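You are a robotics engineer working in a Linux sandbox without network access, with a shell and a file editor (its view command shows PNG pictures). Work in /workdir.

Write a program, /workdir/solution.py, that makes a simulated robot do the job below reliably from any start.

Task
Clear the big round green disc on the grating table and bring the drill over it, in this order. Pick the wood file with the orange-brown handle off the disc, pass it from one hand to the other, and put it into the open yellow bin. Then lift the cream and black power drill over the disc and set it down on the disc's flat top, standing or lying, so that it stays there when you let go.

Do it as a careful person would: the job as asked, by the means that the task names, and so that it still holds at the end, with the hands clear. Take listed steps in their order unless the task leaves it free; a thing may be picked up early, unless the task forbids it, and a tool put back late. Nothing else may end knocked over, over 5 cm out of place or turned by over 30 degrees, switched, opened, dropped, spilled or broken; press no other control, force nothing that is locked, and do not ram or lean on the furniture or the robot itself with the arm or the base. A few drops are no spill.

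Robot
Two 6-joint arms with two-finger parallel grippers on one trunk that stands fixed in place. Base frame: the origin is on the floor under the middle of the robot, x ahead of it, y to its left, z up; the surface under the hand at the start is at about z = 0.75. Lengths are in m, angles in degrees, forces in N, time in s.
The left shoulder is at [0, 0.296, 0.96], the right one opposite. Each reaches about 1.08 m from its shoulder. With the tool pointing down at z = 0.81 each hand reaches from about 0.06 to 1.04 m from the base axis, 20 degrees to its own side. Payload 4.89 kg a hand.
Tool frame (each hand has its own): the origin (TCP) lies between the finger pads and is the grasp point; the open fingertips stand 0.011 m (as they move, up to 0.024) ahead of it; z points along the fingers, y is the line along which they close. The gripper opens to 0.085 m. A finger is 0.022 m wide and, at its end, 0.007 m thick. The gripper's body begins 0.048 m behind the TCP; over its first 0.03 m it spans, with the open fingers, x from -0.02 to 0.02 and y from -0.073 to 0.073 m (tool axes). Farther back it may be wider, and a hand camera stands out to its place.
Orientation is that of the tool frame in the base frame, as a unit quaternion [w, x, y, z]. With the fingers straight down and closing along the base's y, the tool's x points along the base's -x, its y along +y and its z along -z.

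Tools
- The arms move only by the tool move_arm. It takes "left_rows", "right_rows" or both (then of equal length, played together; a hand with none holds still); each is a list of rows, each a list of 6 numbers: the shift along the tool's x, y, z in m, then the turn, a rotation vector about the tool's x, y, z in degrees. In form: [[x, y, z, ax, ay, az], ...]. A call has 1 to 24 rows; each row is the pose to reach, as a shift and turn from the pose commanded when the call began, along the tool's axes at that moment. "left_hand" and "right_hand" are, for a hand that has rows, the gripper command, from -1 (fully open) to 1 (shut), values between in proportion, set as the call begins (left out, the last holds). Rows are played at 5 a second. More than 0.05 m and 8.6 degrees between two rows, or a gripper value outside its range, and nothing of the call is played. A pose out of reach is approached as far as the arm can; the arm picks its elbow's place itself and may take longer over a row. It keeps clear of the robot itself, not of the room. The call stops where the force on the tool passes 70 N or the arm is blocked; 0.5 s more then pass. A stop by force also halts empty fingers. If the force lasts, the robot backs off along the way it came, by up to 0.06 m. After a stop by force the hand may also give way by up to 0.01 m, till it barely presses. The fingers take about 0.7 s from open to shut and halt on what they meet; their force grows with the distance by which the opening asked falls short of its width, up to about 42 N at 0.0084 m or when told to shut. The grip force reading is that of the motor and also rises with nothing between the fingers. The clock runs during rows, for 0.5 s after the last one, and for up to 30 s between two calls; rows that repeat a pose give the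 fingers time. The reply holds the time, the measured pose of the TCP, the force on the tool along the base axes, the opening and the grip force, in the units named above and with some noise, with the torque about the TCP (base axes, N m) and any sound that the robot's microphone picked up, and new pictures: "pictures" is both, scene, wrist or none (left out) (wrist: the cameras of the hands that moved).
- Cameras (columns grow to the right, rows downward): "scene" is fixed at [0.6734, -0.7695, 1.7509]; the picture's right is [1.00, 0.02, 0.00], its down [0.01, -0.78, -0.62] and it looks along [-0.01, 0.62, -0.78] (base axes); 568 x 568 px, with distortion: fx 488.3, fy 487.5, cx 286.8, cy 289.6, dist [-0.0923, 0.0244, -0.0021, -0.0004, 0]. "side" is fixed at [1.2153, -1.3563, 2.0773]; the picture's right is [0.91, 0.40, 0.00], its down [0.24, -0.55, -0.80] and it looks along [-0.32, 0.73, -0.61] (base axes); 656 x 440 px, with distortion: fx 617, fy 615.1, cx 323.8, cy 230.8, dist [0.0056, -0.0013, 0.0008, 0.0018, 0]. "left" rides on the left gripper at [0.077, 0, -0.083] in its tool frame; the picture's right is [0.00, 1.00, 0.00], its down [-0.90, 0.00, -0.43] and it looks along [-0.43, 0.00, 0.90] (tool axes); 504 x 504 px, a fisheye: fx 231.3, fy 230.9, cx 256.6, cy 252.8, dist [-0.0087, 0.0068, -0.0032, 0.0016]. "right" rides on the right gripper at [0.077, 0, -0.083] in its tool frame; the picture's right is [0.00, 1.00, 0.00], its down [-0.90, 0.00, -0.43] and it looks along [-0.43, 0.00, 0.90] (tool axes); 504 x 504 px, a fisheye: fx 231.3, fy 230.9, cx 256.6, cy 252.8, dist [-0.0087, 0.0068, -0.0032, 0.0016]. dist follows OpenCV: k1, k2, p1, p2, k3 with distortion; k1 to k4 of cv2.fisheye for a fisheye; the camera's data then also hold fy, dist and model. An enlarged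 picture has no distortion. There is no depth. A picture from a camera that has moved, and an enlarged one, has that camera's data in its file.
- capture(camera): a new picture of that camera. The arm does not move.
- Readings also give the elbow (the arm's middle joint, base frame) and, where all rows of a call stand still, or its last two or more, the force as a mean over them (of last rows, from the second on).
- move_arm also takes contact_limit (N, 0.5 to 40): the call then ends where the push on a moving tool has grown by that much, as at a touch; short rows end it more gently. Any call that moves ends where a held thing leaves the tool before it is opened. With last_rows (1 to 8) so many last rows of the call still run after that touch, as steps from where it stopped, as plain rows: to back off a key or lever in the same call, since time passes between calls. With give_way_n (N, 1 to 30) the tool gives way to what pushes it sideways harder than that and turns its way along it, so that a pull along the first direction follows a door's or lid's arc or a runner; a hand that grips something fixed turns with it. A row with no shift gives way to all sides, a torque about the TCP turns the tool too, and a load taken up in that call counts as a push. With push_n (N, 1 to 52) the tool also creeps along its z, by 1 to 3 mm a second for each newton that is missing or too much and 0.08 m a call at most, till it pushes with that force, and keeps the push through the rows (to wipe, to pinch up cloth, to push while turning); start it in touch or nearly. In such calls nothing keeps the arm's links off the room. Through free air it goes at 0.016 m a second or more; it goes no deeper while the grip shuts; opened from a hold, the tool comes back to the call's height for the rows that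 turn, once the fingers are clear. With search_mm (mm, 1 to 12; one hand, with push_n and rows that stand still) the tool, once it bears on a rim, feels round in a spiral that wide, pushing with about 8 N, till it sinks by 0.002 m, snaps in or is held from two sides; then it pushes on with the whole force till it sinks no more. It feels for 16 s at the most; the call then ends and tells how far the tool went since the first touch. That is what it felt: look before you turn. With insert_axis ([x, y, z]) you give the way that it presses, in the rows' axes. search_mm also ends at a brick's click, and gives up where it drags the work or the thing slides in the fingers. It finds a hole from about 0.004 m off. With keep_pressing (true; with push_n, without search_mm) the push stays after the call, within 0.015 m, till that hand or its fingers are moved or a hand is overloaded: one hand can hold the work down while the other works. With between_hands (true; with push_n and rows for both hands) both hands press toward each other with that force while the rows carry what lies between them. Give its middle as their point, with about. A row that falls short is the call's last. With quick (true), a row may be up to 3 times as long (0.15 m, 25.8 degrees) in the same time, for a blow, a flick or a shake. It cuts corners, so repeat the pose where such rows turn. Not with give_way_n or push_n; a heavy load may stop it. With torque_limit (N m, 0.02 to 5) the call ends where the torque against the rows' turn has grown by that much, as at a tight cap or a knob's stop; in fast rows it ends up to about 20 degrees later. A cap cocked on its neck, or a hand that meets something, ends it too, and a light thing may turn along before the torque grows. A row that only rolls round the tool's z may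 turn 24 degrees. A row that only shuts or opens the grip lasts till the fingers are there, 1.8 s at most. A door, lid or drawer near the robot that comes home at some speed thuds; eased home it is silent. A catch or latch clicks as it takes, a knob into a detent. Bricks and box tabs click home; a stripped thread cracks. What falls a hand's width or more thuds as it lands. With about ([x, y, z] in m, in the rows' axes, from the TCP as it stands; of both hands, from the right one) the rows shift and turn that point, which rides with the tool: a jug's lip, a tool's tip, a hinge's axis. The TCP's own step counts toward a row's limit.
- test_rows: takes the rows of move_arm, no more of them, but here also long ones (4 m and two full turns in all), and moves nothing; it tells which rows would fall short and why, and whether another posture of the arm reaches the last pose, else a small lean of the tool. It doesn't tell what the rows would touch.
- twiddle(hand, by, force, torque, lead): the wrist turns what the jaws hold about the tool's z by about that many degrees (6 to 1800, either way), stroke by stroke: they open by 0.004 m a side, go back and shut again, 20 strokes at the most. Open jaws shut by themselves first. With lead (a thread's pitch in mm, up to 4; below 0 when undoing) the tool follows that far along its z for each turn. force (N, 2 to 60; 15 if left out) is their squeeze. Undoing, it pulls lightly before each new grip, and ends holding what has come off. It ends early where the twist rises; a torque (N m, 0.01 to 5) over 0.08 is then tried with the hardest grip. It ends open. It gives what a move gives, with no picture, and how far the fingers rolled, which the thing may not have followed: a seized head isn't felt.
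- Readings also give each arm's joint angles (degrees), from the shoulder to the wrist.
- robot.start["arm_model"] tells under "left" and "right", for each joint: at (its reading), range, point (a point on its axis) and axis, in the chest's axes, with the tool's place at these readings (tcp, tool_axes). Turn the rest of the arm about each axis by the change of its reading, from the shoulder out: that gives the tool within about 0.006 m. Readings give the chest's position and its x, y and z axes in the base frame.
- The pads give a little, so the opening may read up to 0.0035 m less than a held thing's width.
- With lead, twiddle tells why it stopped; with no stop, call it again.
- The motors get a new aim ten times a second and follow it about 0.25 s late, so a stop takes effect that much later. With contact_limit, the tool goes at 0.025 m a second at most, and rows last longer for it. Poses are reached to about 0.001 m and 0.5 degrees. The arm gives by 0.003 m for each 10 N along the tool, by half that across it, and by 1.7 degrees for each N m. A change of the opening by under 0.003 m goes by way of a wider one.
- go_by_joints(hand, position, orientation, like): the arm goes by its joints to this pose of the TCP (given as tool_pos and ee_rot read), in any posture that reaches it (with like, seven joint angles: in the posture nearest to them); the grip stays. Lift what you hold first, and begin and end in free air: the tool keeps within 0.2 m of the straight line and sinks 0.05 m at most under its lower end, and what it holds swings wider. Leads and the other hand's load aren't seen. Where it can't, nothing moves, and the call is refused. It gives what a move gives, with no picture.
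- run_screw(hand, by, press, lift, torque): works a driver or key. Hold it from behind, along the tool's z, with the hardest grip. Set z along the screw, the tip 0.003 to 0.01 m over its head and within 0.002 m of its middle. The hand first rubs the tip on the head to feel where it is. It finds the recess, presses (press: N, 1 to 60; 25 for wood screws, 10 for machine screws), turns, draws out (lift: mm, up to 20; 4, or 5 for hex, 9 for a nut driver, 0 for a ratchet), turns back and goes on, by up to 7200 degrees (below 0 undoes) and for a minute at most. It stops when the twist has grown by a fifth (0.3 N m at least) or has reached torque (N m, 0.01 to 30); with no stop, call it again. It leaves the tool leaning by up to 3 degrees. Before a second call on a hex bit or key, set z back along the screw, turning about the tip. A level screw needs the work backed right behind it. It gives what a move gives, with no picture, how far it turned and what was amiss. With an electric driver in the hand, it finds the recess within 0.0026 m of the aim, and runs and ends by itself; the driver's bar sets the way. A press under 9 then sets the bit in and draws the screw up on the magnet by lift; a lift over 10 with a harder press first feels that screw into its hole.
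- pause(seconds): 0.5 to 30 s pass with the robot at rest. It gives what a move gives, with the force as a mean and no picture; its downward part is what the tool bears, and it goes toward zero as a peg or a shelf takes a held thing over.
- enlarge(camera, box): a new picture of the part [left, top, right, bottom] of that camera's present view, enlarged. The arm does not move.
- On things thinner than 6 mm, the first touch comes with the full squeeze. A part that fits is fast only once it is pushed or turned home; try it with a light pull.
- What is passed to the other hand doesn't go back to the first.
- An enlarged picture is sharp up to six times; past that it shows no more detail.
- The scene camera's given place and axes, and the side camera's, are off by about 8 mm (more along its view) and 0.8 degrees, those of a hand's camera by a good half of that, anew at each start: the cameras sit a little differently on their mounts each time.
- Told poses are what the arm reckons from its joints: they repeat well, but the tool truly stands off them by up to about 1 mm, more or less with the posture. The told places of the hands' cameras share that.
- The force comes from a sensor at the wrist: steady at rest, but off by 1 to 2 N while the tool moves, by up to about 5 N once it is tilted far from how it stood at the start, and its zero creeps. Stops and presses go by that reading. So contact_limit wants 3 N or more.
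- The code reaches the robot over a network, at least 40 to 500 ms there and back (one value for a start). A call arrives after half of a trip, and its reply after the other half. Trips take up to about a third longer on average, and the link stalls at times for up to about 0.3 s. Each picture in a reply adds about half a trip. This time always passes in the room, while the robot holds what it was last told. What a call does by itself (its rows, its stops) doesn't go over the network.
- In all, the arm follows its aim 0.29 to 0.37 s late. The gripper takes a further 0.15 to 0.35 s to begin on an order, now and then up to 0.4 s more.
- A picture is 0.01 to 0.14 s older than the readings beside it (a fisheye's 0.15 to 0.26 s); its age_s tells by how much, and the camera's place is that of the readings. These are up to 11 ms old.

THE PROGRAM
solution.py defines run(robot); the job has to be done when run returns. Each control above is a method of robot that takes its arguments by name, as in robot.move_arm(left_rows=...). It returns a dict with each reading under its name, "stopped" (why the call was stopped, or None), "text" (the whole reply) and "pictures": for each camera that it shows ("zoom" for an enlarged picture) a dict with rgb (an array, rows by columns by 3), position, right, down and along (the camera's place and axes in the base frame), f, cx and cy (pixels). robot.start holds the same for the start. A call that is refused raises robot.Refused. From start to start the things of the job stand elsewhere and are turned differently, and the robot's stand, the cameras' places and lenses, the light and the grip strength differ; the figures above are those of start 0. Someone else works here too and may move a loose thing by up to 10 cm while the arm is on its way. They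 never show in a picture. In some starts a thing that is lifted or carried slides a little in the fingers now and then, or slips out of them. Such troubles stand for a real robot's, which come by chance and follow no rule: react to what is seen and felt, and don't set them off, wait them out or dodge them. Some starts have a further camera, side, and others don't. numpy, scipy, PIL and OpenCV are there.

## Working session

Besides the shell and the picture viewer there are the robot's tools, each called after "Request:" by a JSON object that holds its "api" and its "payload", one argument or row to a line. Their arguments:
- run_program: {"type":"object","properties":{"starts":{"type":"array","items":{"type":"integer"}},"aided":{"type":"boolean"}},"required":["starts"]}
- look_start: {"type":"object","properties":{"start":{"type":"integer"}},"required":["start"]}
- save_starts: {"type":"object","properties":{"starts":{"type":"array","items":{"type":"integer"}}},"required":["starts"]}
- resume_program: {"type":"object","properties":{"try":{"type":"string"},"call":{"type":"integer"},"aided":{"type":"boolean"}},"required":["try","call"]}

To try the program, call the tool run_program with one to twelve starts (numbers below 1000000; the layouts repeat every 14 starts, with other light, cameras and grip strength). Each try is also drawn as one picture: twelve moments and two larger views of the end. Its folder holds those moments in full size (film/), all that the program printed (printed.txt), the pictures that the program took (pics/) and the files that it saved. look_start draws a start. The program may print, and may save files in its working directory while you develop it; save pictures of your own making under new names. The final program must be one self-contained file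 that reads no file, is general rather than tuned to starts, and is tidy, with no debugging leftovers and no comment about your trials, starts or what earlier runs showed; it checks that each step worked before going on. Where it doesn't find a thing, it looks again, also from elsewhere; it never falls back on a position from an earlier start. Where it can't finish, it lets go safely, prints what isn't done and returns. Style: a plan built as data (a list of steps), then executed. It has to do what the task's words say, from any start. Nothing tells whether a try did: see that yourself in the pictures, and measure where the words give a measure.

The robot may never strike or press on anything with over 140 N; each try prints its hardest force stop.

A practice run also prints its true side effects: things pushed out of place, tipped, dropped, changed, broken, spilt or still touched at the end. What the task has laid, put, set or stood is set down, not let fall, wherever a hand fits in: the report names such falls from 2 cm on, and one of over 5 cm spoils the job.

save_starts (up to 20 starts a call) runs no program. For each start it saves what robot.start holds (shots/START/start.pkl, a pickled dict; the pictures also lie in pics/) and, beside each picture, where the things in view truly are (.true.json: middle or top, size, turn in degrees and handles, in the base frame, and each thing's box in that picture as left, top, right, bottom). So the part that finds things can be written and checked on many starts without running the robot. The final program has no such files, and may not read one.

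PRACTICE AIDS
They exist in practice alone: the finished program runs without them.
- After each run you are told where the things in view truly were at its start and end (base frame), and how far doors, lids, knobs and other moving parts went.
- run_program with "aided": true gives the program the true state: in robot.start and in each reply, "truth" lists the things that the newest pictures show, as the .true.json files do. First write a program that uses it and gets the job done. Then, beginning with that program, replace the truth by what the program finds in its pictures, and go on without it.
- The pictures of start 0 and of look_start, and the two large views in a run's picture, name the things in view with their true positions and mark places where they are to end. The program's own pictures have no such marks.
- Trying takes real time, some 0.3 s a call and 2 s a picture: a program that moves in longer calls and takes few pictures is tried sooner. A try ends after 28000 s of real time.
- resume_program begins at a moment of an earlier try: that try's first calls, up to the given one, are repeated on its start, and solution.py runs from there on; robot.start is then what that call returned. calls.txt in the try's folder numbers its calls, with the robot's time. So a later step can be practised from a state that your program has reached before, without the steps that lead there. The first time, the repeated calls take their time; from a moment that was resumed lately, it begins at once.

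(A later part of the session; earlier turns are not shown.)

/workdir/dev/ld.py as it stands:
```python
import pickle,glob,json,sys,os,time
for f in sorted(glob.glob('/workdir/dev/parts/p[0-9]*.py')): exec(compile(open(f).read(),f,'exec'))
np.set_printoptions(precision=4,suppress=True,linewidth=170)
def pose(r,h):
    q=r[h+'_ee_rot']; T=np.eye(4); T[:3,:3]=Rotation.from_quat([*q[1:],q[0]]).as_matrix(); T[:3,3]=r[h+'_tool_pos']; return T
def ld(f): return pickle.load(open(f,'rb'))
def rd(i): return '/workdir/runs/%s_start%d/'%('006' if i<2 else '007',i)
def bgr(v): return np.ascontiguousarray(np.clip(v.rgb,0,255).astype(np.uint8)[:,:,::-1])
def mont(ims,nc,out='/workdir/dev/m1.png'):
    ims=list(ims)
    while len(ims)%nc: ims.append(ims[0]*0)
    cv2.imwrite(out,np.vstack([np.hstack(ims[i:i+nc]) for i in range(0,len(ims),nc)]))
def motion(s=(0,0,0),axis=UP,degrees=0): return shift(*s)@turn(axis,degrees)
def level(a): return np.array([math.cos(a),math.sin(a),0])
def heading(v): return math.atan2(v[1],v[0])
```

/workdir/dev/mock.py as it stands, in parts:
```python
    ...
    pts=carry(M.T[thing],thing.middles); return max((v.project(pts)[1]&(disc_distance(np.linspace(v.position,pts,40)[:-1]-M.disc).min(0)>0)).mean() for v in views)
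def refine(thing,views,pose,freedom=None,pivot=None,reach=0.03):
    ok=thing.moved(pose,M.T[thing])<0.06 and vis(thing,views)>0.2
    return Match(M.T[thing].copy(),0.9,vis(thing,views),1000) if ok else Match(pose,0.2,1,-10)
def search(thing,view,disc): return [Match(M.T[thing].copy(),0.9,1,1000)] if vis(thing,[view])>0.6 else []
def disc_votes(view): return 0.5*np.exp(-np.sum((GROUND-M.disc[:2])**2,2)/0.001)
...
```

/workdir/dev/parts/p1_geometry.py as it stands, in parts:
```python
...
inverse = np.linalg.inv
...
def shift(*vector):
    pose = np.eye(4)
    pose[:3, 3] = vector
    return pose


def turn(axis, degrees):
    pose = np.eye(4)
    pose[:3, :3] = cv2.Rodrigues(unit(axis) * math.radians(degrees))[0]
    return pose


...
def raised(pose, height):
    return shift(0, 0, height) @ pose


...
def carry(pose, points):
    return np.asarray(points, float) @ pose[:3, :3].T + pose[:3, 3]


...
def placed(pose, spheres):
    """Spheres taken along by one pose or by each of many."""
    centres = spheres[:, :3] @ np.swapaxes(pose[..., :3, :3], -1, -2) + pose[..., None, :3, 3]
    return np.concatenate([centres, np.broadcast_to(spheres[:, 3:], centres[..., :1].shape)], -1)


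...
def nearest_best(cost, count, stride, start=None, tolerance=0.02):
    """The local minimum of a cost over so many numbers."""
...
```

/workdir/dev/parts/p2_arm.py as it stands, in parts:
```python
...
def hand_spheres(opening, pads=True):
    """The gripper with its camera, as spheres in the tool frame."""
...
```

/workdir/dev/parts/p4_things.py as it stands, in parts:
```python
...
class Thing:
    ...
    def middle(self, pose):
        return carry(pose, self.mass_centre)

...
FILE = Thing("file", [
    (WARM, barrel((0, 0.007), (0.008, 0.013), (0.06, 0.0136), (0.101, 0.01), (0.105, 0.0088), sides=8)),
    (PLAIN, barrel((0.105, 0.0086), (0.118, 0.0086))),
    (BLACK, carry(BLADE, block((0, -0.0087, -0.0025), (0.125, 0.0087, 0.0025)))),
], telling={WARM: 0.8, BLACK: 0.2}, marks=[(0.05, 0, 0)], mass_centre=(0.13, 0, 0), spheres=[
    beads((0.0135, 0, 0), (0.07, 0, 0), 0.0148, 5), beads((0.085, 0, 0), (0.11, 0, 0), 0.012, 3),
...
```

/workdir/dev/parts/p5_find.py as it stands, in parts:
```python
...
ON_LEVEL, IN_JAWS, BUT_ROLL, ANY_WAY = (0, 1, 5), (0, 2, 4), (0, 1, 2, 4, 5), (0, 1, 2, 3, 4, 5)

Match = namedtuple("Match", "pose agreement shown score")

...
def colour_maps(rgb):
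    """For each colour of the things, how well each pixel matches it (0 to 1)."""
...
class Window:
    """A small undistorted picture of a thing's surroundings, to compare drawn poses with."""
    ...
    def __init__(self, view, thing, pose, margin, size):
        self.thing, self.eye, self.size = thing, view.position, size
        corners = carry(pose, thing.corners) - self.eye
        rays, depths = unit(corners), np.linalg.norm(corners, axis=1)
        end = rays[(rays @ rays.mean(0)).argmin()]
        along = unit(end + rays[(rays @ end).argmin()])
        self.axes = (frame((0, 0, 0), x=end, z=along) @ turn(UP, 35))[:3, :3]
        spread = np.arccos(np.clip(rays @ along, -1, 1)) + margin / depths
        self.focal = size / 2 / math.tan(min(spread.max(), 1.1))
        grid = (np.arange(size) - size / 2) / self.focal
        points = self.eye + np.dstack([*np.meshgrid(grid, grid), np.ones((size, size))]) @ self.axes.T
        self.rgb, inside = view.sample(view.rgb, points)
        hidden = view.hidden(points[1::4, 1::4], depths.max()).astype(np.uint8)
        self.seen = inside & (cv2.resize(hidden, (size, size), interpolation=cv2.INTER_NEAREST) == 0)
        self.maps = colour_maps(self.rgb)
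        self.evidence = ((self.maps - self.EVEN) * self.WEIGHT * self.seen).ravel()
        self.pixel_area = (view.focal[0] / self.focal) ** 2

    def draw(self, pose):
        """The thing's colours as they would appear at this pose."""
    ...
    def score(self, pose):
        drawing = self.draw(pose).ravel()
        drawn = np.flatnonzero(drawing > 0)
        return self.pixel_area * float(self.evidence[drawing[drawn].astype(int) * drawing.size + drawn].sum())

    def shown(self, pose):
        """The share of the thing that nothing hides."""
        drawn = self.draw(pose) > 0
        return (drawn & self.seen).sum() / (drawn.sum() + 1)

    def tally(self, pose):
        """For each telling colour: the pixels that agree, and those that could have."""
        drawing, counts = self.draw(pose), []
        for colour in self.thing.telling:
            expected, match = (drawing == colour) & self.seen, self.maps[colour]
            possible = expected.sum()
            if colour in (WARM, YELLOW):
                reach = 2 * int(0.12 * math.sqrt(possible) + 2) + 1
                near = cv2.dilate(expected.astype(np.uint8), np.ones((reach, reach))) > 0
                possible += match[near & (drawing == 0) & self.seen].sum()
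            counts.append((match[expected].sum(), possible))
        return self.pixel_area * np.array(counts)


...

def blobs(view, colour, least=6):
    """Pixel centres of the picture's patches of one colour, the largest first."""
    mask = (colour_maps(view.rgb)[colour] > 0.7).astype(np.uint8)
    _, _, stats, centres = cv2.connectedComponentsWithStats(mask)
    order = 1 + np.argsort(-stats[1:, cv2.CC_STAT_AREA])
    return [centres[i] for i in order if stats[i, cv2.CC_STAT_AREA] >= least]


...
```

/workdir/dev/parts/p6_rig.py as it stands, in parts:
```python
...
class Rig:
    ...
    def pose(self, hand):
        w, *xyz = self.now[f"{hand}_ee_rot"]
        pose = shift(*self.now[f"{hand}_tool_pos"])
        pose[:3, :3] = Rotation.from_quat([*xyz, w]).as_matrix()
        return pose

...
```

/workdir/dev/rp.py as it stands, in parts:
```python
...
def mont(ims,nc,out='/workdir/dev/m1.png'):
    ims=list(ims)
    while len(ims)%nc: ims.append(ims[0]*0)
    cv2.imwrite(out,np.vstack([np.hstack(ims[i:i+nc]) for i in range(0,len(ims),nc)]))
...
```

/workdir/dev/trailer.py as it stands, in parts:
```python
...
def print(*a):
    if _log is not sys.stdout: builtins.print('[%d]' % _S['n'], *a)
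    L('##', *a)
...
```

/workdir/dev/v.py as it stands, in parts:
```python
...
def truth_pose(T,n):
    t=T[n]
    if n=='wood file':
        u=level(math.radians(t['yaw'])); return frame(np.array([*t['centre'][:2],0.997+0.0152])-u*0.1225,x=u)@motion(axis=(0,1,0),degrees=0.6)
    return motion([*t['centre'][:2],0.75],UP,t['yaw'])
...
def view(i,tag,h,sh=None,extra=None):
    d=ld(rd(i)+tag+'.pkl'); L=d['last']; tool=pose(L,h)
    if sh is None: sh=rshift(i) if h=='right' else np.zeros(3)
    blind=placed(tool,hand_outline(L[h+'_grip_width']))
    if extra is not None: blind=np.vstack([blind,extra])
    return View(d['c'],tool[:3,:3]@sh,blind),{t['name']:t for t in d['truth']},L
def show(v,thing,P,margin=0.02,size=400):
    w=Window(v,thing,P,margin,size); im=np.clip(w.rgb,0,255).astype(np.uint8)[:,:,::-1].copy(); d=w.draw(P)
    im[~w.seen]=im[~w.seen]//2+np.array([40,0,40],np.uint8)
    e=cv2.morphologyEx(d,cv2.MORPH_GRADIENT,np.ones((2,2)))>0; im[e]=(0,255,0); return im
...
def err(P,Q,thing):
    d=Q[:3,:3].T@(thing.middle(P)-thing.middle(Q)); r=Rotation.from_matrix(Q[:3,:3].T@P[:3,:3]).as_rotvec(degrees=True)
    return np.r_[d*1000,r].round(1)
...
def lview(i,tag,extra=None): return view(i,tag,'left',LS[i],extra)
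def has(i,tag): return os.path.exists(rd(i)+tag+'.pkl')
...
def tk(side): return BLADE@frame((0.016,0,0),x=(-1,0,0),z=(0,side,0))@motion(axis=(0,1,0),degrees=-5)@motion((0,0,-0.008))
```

View /workdir/dev/m1.png

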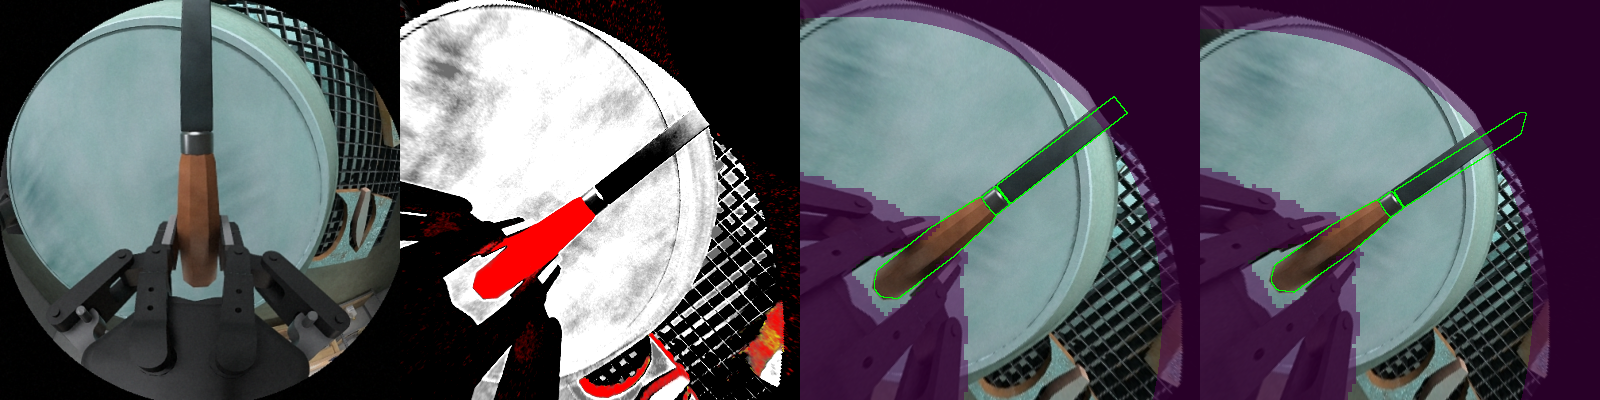

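```bash
cd /workdir; cat > dev/t20.py <<'E'
exec(open('/workdir/dev/v.py').read())
for i in (0,1,2,4,5,6,7,8,9,10,11,12,13):
    _,T,L=view(i,'pass_r','right'); R=pose(L,'right'); Lp=pose(L,'left')
    vr=view(i,'pass_r','right')[0]; vl=lview(i,'pass_l',placed(R,hand_spheres(0.029)))[0]
    c=carry(inverse(R),T['wood file']['centre']); s=np.sign(c[0])
    F=truth_pose(view(i,'file_pre','right')[1],'wood file'); h0=inverse(pose(view(i,'file_lift','right')[2],'right'))@raised(F,0.08)
    out=[]
    for fr in (IN_JAWS,BUT_ROLL):
        m=refine(FILE,[vr,vl],R@h0,fr,R); sc=[refine(FILE,[vr,vl],m.pose@turn(X,r),fr,R).score for r in range(0,360,45)]
        out.append(' '.join('%4.0f'%(100*(x/m.score-1)) for x in sc))
    # taker
    _,T,L=lview(i,'held_l'); Lp=pose(L,'left'); side=min((1,-1),key=lambda k:np.linalg.norm(R@h0@tk(k)-Lp))
    for tag in ('held_l','bin_hover'):
        if not has(i,tag): continue
        v,T,L=lview(i,tag); v.blind=v.blind[:0]; Lp=pose(L,'left')
        m=refine(FILE,[v],Lp@inverse(tk(side)),BUT_ROLL,Lp); ms=[refine(FILE,[v],m.pose@turn(X,r),BUT_ROLL,Lp) for r in range(0,360,45)]
        out.append(' '.join('%4.0f'%(100*(x.score/m.score-1)) for x in ms)+' z%.1f'%(1000*(inverse(Lp)@m.pose@shift(.136,0,0))[2,3]))
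    print('%2d'%i,' |'.join(out))
E
python3 dev/t20.py
```

```text
 0   -2   -3   -3    5    7   10    1    2 |  -1   -1    1    7    4    3   -1   -2 |   1    3    6   33    7    4    4   -2 z10.6 |   0    1    7    8    4    7   -2   -2 z15.7
 1   -2   -0    1   13   10    6    3    3 |  -1    2    2   10   11    9    4    2 |  -4    4    3    7    4    1   -2   -1 z6.9 |  -4   -0   -2   -0   -2   -3   -5   -4 z12.8
 2    1    0    3    3    9   10    6   -1 |  -2    2    5   11    8   12    4    4 |  -0    2    5    6    5    2   -2   -2 z9.6 |  -2    2    2    7    5    1   -3   -3 z14.1
 4    1   -0    1    7    6    9    4    4 |  -1    1   -2    3    5    5    1   -1 |  -0   -1   -2    3    1    8    3    4 z13.4 |  -1   -4   -4   -5   -1   -1    0    1 z14.3
 5   -0   -5    4    2    3    8    7    2 |  -3    0    6    4    5    4    2   -0 |  -2   -4   -6   -3    2   -2   -3   -3 z12.8 |   1    1    0    2    3    4    4    2 z16.5
 6   -1    0    6    9    7    9    9    1 |  -1    4    8    6    8    8   10    2 |   4   -2   -2    8    4   17    2   93 z6.7 |  -1   -3   -1    0   -1    9    4    5 z7.2
 7   -0   -3    5    8    9   10    2    1 |   0    2    6    9    4    9    3    2 |  -0    2    2    7    4    3   -2   -2 z11.7 |  -1    3    3    3   -1    1   -1   -2 z13.0
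 8   -3   -1   -1   15    6   11    0   -3 |  -0    2    4   14   10   10    4    3 |   2   -3   -2    0    1    4    4    5 z5.5 |  -1   -1   -2    1    2    2    1    1 z13.2
 9   -0   -0    2    2    1    2    0   -1 |   0   -0    2    2    2    1    0   -1 |  -1    2    6    5    1   -0   -3   -2 z8.7 |  -0    2    4    5    2   -0   -3   -2 z11.0
10    1    1    1    8    3   10    1   -1 |   1    5    5    9    8    8    2    2 |  -3   -6   -4    2   -2    9    2   -2 z8.7 |   2   -1   -2    0    0    5    5    4 z9.2
11   -1    2    2    8    6    9   -1    1 |   0    2    7   11    8    8    2    2 |  -1   -3   -3   -1   -1    9    3    1 z14.8 |  -0   -4   -2    0    1    2    3    1 z15.1
12    1    3    4   13   11   11    5    5 |  -1    3    6   12   11    7    2    1 |  -1    4    4    6    4    2   -3   -3 z11.7
13    5   -0   15   10   14   17   22    6 |  -1    2   13    9    9   16   14    5 |  -0    0   -0    3    2    7    5    5 z10.3 |   1   -2   -2    2    5    5    4    1 z14.1
```

```bash
cd /workdir; cat > dev/t21.py <<'E'
exec(open('/workdir/dev/v.py').read())
ims=[]
for i in (1,8):
    _,T,L=view(i,'pass_r','right'); R=pose(L,'right'); Lp=pose(L,'left')
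    vr=view(i,'pass_r','right')[0]; vl=lview(i,'pass_l',placed(R,hand_spheres(0.029)))[0]
    F=truth_pose(view(i,'file_pre','right')[1],'wood file'); h0=inverse(pose(view(i,'file_lift','right')[2],'right'))@raised(F,0.08)
    m=refine(FILE,[vr,vl],R@h0,IN_JAWS,R); q=refine(FILE,[vr,vl],m.pose@turn(X,180),IN_JAWS,R)
    print(err(m.pose,R@h0,FILE),err(q.pose@turn(X,180),R@h0,FILE),[[round(Window(v,FILE,m.pose,0.02,380).score(p)) for v in (vr,vl)] for p in (m.pose,q.pose)])
    ims+=[show(vl,FILE,m.pose,0.005,450),show(vl,FILE,q.pose,0.005,450),show(vr,FILE,m.pose,0.005,450)]
mont(ims,3)
E
python3 dev/t21.py
```

```text
[-0.7 -0.  -0.5 -0.   1.  -0. ] [-0.9 -0.  -0.1 -0.   0.8 -0. ] [[18100, 2895], [17872, 2860]]
[-1.1  0.  -1.8  0.   1.2  0. ] [-2.7  0.  -5.6  0.   2.9  0. ] [[17751, 2616], [17836, 2333]]
```

View /workdir/dev/m1.png

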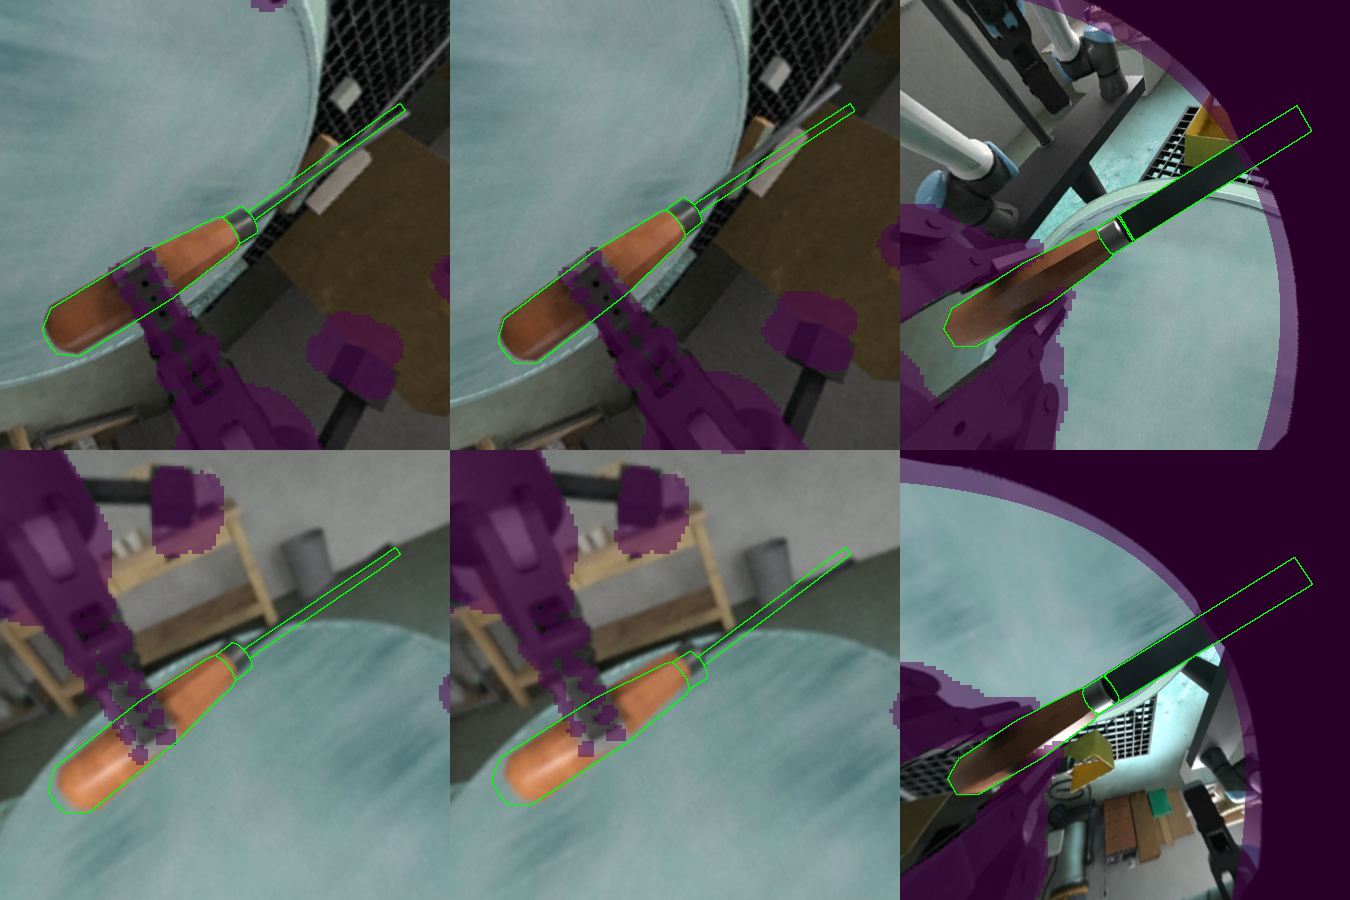

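```bash
cd /workdir; python3 - <<'E'
p='/workdir/dev/parts/p5_find.py'; s=open(p).read()
s=s.replace("""        self.maps = colour_maps(self.rgb)
        self.evidence = ((self.maps - self.EVEN) * self.WEIGHT * self.seen).ravel()
        self.pixel_area = (view.focal[0] / self.focal) ** 2
""","""        self.maps = colour_maps(self.rgb)
        self.area = (view.focal[0] / self.focal) ** 2 * (1 + grid ** 2 + grid[:, None] ** 2) ** -1.5
        self.evidence = ((self.maps - self.EVEN) * self.WEIGHT * self.area * self.seen).ravel()
""")
s=s.replace("return self.pixel_area * float(self.evidence[drawing[drawn].astype(int) * drawing.size + drawn].sum())","return self.evidence[drawing[drawn].astype(int) * drawing.size + drawn].sum()")
s=s.replace("""        drawn = self.draw(pose) > 0
        return (drawn & self.seen).sum() / (drawn.sum() + 1)""","""        drawn = self.draw(pose) > 0
        return self.area[drawn & self.seen].sum() / (self.area[drawn].sum() + 1)""")
s=s.replace("""            expected, match = (drawing == colour) & self.seen, self.maps[colour]
            possible = expected.sum()
""","""            expected, match = (drawing == colour) & self.seen, self.maps[colour] * self.area
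            possible = self.area[expected].sum()
""").replace("reach = 2 * int(0.12 * math.sqrt(possible) + 2) + 1","reach = 2 * int(0.12 * math.sqrt(expected.sum()) + 2) + 1").replace("return self.pixel_area * np.array(counts)","return np.array(counts)")
open(p,'w').write(s)
E
cat > dev/t20.py <<'E'
exec(open('/workdir/dev/v.py').read())
def rel(views,m,ms):
    W=[Window(v,FILE,m.pose,0.03,480) for v in views]; s=lambda p:sum(w.score(p) for w in W)
    return ' '.join('%3.0f'%(100*(s(x.pose)/s(m.pose)-1)) for x in ms)
for i in (0,1,2,4,5,6,7,8,9,10,11,12,13):
    _,T,L=view(i,'pass_r','right'); R=pose(L,'right'); Lp=pose(L,'left')
    vr=view(i,'pass_r','right')[0]; vl=lview(i,'pass_l',placed(R,hand_spheres(0.029)))[0]
    F=truth_pose(view(i,'file_pre','right')[1],'wood file'); h0=inverse(pose(view(i,'file_lift','right')[2],'right'))@raised(F,0.08)
    out=[]
    for fr in (IN_JAWS,BUT_ROLL):
        m=refine(FILE,[vr,vl],R@h0,fr,R); ms=[refine(FILE,[vr,vl],m.pose@turn(X,r),fr,R) for r in range(0,360,45)]
        out.append(rel([vr,vl],m,ms)+' e%.0f'%(1000*np.linalg.norm(carry(m.pose,(.1225,0,0))-T['wood file']['centre'])))
    _,T,L=lview(i,'held_l'); Lp=pose(L,'left'); side=min((1,-1),key=lambda k:np.linalg.norm(R@h0@tk(k)-Lp))
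    for tag in ('held_l','bin_hover'):
        if not has(i,tag): continue
        v,T,L=lview(i,tag); v.blind=v.blind[:0]; Lp=pose(L,'left')
        m=refine(FILE,[v],Lp@inverse(tk(side)),BUT_ROLL,Lp); ms=[refine(FILE,[v],m.pose@turn(X,r),BUT_ROLL,Lp) for r in range(0,360,45)]
        out.append(rel([v],m,ms)+' '+str((1000*(carry(inverse(Lp)@m.pose,(.1225,0,0))-carry(inverse(Lp),T['wood file']['centre']))).round().astype(int).tolist()))
    print('%2d'%i,' |'.join(out))
E
python3 dev/t20.py
```

```text
 0   0  -6  -9  -6   0  -2  -8  -3 e3 | -0  -4 -10  -4  -1  -3  -9  -5 e2 | -1   1   2   3   3   3   1   1 [-3, -2, 9] | -0  -1   1   2   3   2   1   0 [-4, 1, 8]
 1   0  -5  -8  -4  -2  -4  -8  -5 e2 |  0  -2  -8  -3  -2  -3  -8  -3 e2 | -1   1   2   3   2   3   2   1 [-1, 1, 2] | -0   0  -0  -1  -1  -0  -0  -0 [0, 1, 5]
 2   1  -5  -8  -5  -1  -4  -7  -5 e2 |  0  -2  -7  -2  -1  -2  -8  -2 e2 | -0   0   1   2   2   3   1   0 [-2, -1, 3] | -0   1   1   2   2   3   2   1 [-4, 1, 6]
 4  -0  -6  -5  -5  -2  -2  -2  -2 e2 |  0  -2  -5  -2  -2  -2  -2  -2 e2 | -0   0   0   2   0   1   1   1 [-2, -1, 6] |  0  -1  -1  -1  -2  -2  -0  -1 [-2, -2, 5]
 5   0  -5  -3  -6  -3  -2   0  -0 e1 |  0  -2  -2  -3  -2  -3   0  -1 e1 |  0  -0  -0  -0  -0  -1  -1  -1 [0, 1, 0] |  1   1   1   2   1   1  -1  -0 [-3, 1, 7]
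 6   0  -3   2  -3  -2  -1   4  -0 e2 | -0  -2   1  -3  -3  -2   4  -0 e2 |  0   1   1   1  -0   1   1   1 [4, 1, -7] | -0  -0  -0   1   0   1   0  -0 [1, 1, 4]
 7  -1  -6  -7  -4  -0   0  -7  -2 e0 |  1  -2  -7  -1  -0  -0  -7  -2 e1 | -0   0   1   2   2   2   1   0 [-2, 0, 7] | -0   0   1   1  -0   0   0   0 [-1, 0, 4]
 8  -0  -6 -12  -6  -2  -7 -13  -7 e2 |  0  -4 -13  -4  -3  -4 -13  -4 e2 |  0  -1   0   1   0   0   0  -0 [-2, 0, 2] | -0   0   0   1  -0   1   0   0 [-1, -1, 3]
 9  -0  -1  -1  -0  -0  -1  -1  -2 e2 |  0  -1  -1  -0   0  -0  -1  -1 e3 |  0   1   2   2   0   1   2   1 [0, -2, 4] |  0  -1   0   0   0   1   0  -1 [-1, 0, 4]
10   0  -4  -6  -4  -2  -2  -6  -2 e1 | -0  -2  -6  -2  -2  -2  -7  -2 e1 | -0   1   1   1   0   1   1   0 [10, 1, -16] |  0   0   0   0  -0   1   1   1 [-2, 2, 3]
11  -0  -3  -7  -3  -1  -3  -7  -3 e2 |  0  -2  -6  -2  -1  -3  -6  -2 e2 | -0   0   0  -0  -0   1   1  -0 [-2, -1, 5] | -0  -1  -0  -0  -1   1  -0  -1 [-1, -2, 5]
12  -0  -5  -9  -4  -1  -4  -8  -5 e3 |  0  -1  -8  -1  -1  -2  -7  -2 e3 | -0  -0   1   2   2   2   1   0 [-2, 0, 6]
13   1  -1  10  -1  -2   0  11   3 e2 |  1  -1  11  -1  -1   1  11   3 e3 | -1   1   1   1   0   2   2   1 [-1, 0, 2] |  0  -0   0   1   1   1  -0  -1 [-2, 1, 3]
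```

```bash
cd /workdir; grep -h " slide" runs/007_start*/log.txt | awk '{gsub(/[\[\]]/," "); m=sqrt($3*$3+$5*$5); if (m>0.003) print}' | head -20; python3 - <<'E'
p='/workdir/dev/parts/p5_find.py'; s=open(p).read()
a=s.index("def refine("); b=s.index("def blobs(")
s=s[:a]+'''def refine(thing, views, pose, freedom=ON_LEVEL, pivot=None, reach=0.03, firmness=0):
    """The pose within about this reach that best explains the views, with its agreement (0 to 1).
    `freedom` is taken in the frame `pivot`, else in the room's axes at the thing's middle.
    `firmness` is the share of the score that each metre away from the given pose has to earn."""
    pivot = shift(*thing.middle(pose)) if pivot is None else pivot
    expected = carry(pose, thing.middles)

    def moved(steps):
        twist = np.zeros(6)
        twist[list(freedom)] = steps * reach
        return pivot @ shift(*twist[:3]) @ turn(twist[3:], 500 * np.linalg.norm(twist[3:])) @ start

    def cost(steps):
        candidate = moved(steps)
        score = np.dot(weights, [window.score(candidate) for window in windows])
        return abs(score) * firmness * np.linalg.norm(carry(candidate, thing.middles) - expected, axis=1).mean() - score

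    for size in (160, 380):
        windows = [Window(view, thing, pose, reach + 0.01, size) for view in views]
        weights = [(window.areas(pose)[0] + 200) ** -0.5 for window in windows]
        start = inverse(pivot) @ pose
        pose = moved(nearest_best(cost, len(freedom), -0.2, nearest_best(cost, len(freedom), 0.5)))
        reach /= 3.5
    agreeing, possible = sum(weight * window.tally(pose) for weight, window in zip(weights, windows)).T
    agreement = np.dot(agreeing / (possible + 4 * max(weights)), list(thing.telling.values()))
    return Match(pose, agreement, max(np.divide(*window.areas(pose)) for window in windows))


'''+s[b:]
s=s.replace('''    def shown(self, pose):
        """The share of the thing that nothing hides."""
        drawn = self.draw(pose) > 0
        return self.area[drawn & self.seen].sum() / (self.area[drawn].sum() + 1)''','''    def areas(self, pose):
        """The pixels of the thing that nothing hides, and all of them."""
        drawn = self.draw(pose) > 0
        return self.area[drawn & self.seen].sum(), self.area[drawn].sum() + 1''').replace('"pose agreement shown score"','"pose agreement shown"')
open(p,'w').write(s)
E
sed -i 's/Match(M.T\[thing\].copy(),0.9,vis(thing,views),1000) if ok else Match(pose,0.2,1,-10)/Match(M.T[thing].copy(),0.9,vis(thing,views)) if ok else Match(pose,0.2,1)/; s/Match(M.T\[thing\].copy(),0.9,1,1000)/Match(M.T[thing].copy(),0.9,1)/; s/pivot=None,reach=0.03):/pivot=None,reach=0.03,firmness=0):/' dev/mock.py
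cat > dev/t22.py <<'E'
exec(open('/workdir/dev/v.py').read())
res={}
for i in (0,1,2,4,5,6,7,8,9,10,11,12,13):
    _,T,L=view(i,'pass_r','right'); R=pose(L,'right')
    F=truth_pose(view(i,'file_pre','right')[1],'wood file'); h0=inverse(pose(view(i,'file_lift','right')[2],'right'))@raised(F,0.08)
    vr=view(i,'pass_r','right')[0]; vl=lview(i,'pass_l',placed(R,hand_spheres(0.029)))[0]
    for fm in (0,2,4):
      for k,D in enumerate((np.eye(4),shift(0.008,0,0),shift(0,0,0.006),turn(Y,8),turn(Y,-20))):
        m=refine(FILE,[vr,vl],R@D@h0,IN_JAWS,R,firmness=fm); res.setdefault(('two',fm,k),[]).append(np.r_[1000*(carry(inverse(R)@m.pose,(.1225,0,0))-carry(inverse(R),T['wood file']['centre'])),err(m.pose,R@h0,FILE)[4]])
    _,T,L=lview(i,'held_l'); Lp=pose(L,'left'); side=min((1,-1),key=lambda k:np.linalg.norm(R@h0@tk(k)-Lp))
    for tag in ('held_l','bin_hover'):
        if not has(i,tag): continue
        v,T,L=lview(i,tag); v.blind=v.blind[:0]; Lp=pose(L,'left')
        for fm in (0,4,8,12):
          for k,D in enumerate((np.eye(4),shift(0.008,0,0),shift(0,0,0.006),turn(Y,8),turn(Y,-20))):
            m=refine(FILE,[v],Lp@D@inverse(tk(side)),BUT_ROLL,Lp,firmness=fm)
            res.setdefault(('own',fm,k),[]).append(np.r_[1000*(carry(inverse(Lp)@m.pose,(.1225,0,0))-carry(inverse(Lp),T['wood file']['centre'])),err(m.pose,Lp@inverse(tk(side)),FILE)[5]*side])
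for k,v in res.items(): v=np.array(v); print(k,v.mean(0).round(1),v.std(0).round(1),np.abs(v).max(0).round(1))
E
python3 dev/t22.py
```

```text
  slide lift   0.0003 -0.     -0.0046  0.0293
  slide present   0.0002  0.     -0.0043  0.0293
  slide lift  -0.0004 -0.0008 -0.0057  0.0291
  slide present   0.0006 -0.0008 -0.006   0.0291
  slide in  0.0018 0.0017 0.0031  0.0047
  slide lift   0.0004 -0.0007 -0.0049  0.0293
  slide present  -0.0001 -0.0009 -0.0055  0.0293
  slide lift   0.0002 -0.0011 -0.0046  0.0296
  slide present   0.0007 -0.0015 -0.0056  0.0296
  slide lift   0.0005  0.0002 -0.0053  0.0291
  slide present   0.0004 -0.0001 -0.0057  0.0291
  slide lift  -0.0116 -0.0091  0.0746  0.0188
  slide lift   0.0005 -0.     -0.006   0.0293
  slide present   0.0007 -0.0005 -0.0054  0.0293
  slide lift   0.0002 -0.     -0.0053  0.0292
  slide present  -0.0001 -0.0003 -0.0054  0.0292
  slide lift   0.0011  0.0005 -0.0062  0.0292
  slide present   0.0009  0.0008 -0.0062  0.0292
  slide lift  -0.0009  0.     -0.0057  0.0292
  slide present  -0.0006  0.0001 -0.0056  0.0292
('two', 0, 0) [-0.7  0.4  0.6  0.1] [0.6 0.4 1.  0.5] [1.7 1.3 1.9 0.9]
('two', 0, 1) [-0.5  0.4  0.4  0. ] [0.4 0.4 1.1 0.5] [1.1 1.3 2.  1.2]
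('two', 0, 2) [-0.7  0.4  0.6  0.1] [0.4 0.4 1.1 0.5] [1.4 1.3 2.3 0.9]
('two', 0, 3) [-0.5  0.4  0.5  0.1] [0.4 0.4 1.  0.5] [1.  1.3 1.7 1.1]
('two', 0, 4) [-0.4  0.4  0.5  0.1] [0.4 0.4 1.1 0.5] [1.  1.3 2.  1.1]
('two', 2, 0) [-0.5  0.4  0.7  0.2] [0.5 0.4 0.9 0.4] [1.  1.3 1.9 0.8]
('two', 2, 1) [-0.4  0.4  0.5  0.1] [0.3 0.4 1.1 0.5] [1.1 1.3 2.1 0.9]
('two', 2, 2) [-0.5  0.4  0.8  0.2] [0.5 0.4 1.1 0.5] [1.3 1.3 2.3 1.1]
('two', 2, 3) [-0.4  0.4  0.2 -0.1] [0.5 0.4 1.  0.6] [1.  1.3 1.7 1.1]
('two', 2, 4) [-0.8  0.4  0.7  0.3] [0.4 0.4 1.3 0.6] [1.3 1.3 2.2 1.2]
('two', 4, 0) [-0.5  0.4  0.6  0.1] [0.4 0.4 0.9 0.4] [1.1 1.3 1.8 0.8]
('two', 4, 1) [-0.   0.4  0.4 -0. ] [0.4 0.4 0.9 0.5] [0.8 1.3 1.6 1. ]
('two', 4, 2) [-0.6  0.4  1.1  0.4] [0.5 0.4 1.2 0.5] [1.3 1.3 2.7 1.1]
('two', 4, 3) [-0.4  0.4 -0.  -0.3] [0.4 0.4 0.9 0.5] [0.9 1.3 1.6 1.1]
('two', 4, 4) [-0.9  0.4  1.   0.4] [0.5 0.4 1.1 0.6] [1.4 1.3 2.6 1.3]
('own', 0, 0) [-0.9  0.1  3.3  1.9] [2.7 1.  4.9 1.4] [ 9.6  1.8 15.6  4.7]
('own', 0, 1) [-1.8  0.3  5.2  3.7] [2.  1.5 6.9 2.4] [ 4.9  5.4 25.8 11.1]
('own', 0, 2) [-1.9  0.2  5.8  3.6] [2.3 1.1 4.1 1.6] [ 6.5  2.  10.9  7. ]
('own', 0, 3) [-3.2  0.1 10.   7.3] [2.5 1.1 4.7 1.9] [ 7.   2.5 18.7 11. ]
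('own', 0, 4) [  4.2   0.3 -11.3  -9.3] [1.7 1.7 4.  2.1] [ 8.2  4.3 21.6 12.8]
('own', 4, 0) [-0.2  0.1  1.2 -0.2] [0.8 1.  1.6 1.4] [1.9 2.1 5.3 3.8]
('own', 4, 1) [1.2 0.  0.5 0.3] [1.5 1.  2.3 2.3] [4.1 2.2 6.3 6.9]
('own', 4, 2) [-1.3  0.2  4.9  2.3] [0.9 1.  1.5 1.4] [3.  1.9 7.4 5.8]
('own', 4, 3) [-0.7  0.   4.1  4. ] [1.5 1.  3.2 2.4] [ 4.   1.9  8.9 10.3]
('own', 4, 4) [ 2.   0.3 -6.9 -7.1] [1.1 1.4 2.  1.3] [ 3.7  4.4 11.9 10.3]
('own', 8, 0) [-0.1  0.1  0.6 -0.7] [0.7 0.8 0.9 1. ] [1.7 1.9 2.  3.2]
('own', 8, 1) [ 4.1  0.  -0.4  0. ] [1.9 0.9 1.3 2. ] [7.8 2.2 3.3 6.5]
('own', 8, 2) [-1.2  0.1  4.7  1.6] [0.7 0.9 1.  1. ] [2.4 1.8 6.3 3.4]
('own', 8, 3) [ 0.3 -0.1  2.3  3.1] [1.1 1.  2.1 2.6] [ 2.4  2.1  6.6 10.2]
('own', 8, 4) [ 1.1  0.1 -5.5 -6.8] [1.  1.1 1.4 1.4] [ 3.1  2.6  8.9 10.4]
('own', 12, 0) [-0.1  0.1  0.6 -0.6] [0.8 0.8 0.8 0.9] [1.6 1.7 2.1 2.7]
('own', 12, 1) [ 6.   0.  -0.5  0. ] [1.6 1.  1.  1. ] [8.8 2.3 2.6 2.8]
('own', 12, 2) [-0.9  0.1  4.9  1.4] [0.8 0.8 0.9 0.9] [2.8 1.7 6.3 2.7]
('own', 12, 3) [0.8 0.1 1.7 3.7] [1.  0.9 1.9 2.3] [2.3 2.  4.8 8.9]
('own', 12, 4) [ 0.5  0.  -5.  -7.5] [1.1 0.9 1.4 1.2] [ 2.4  1.8  7.7 10.4]
```

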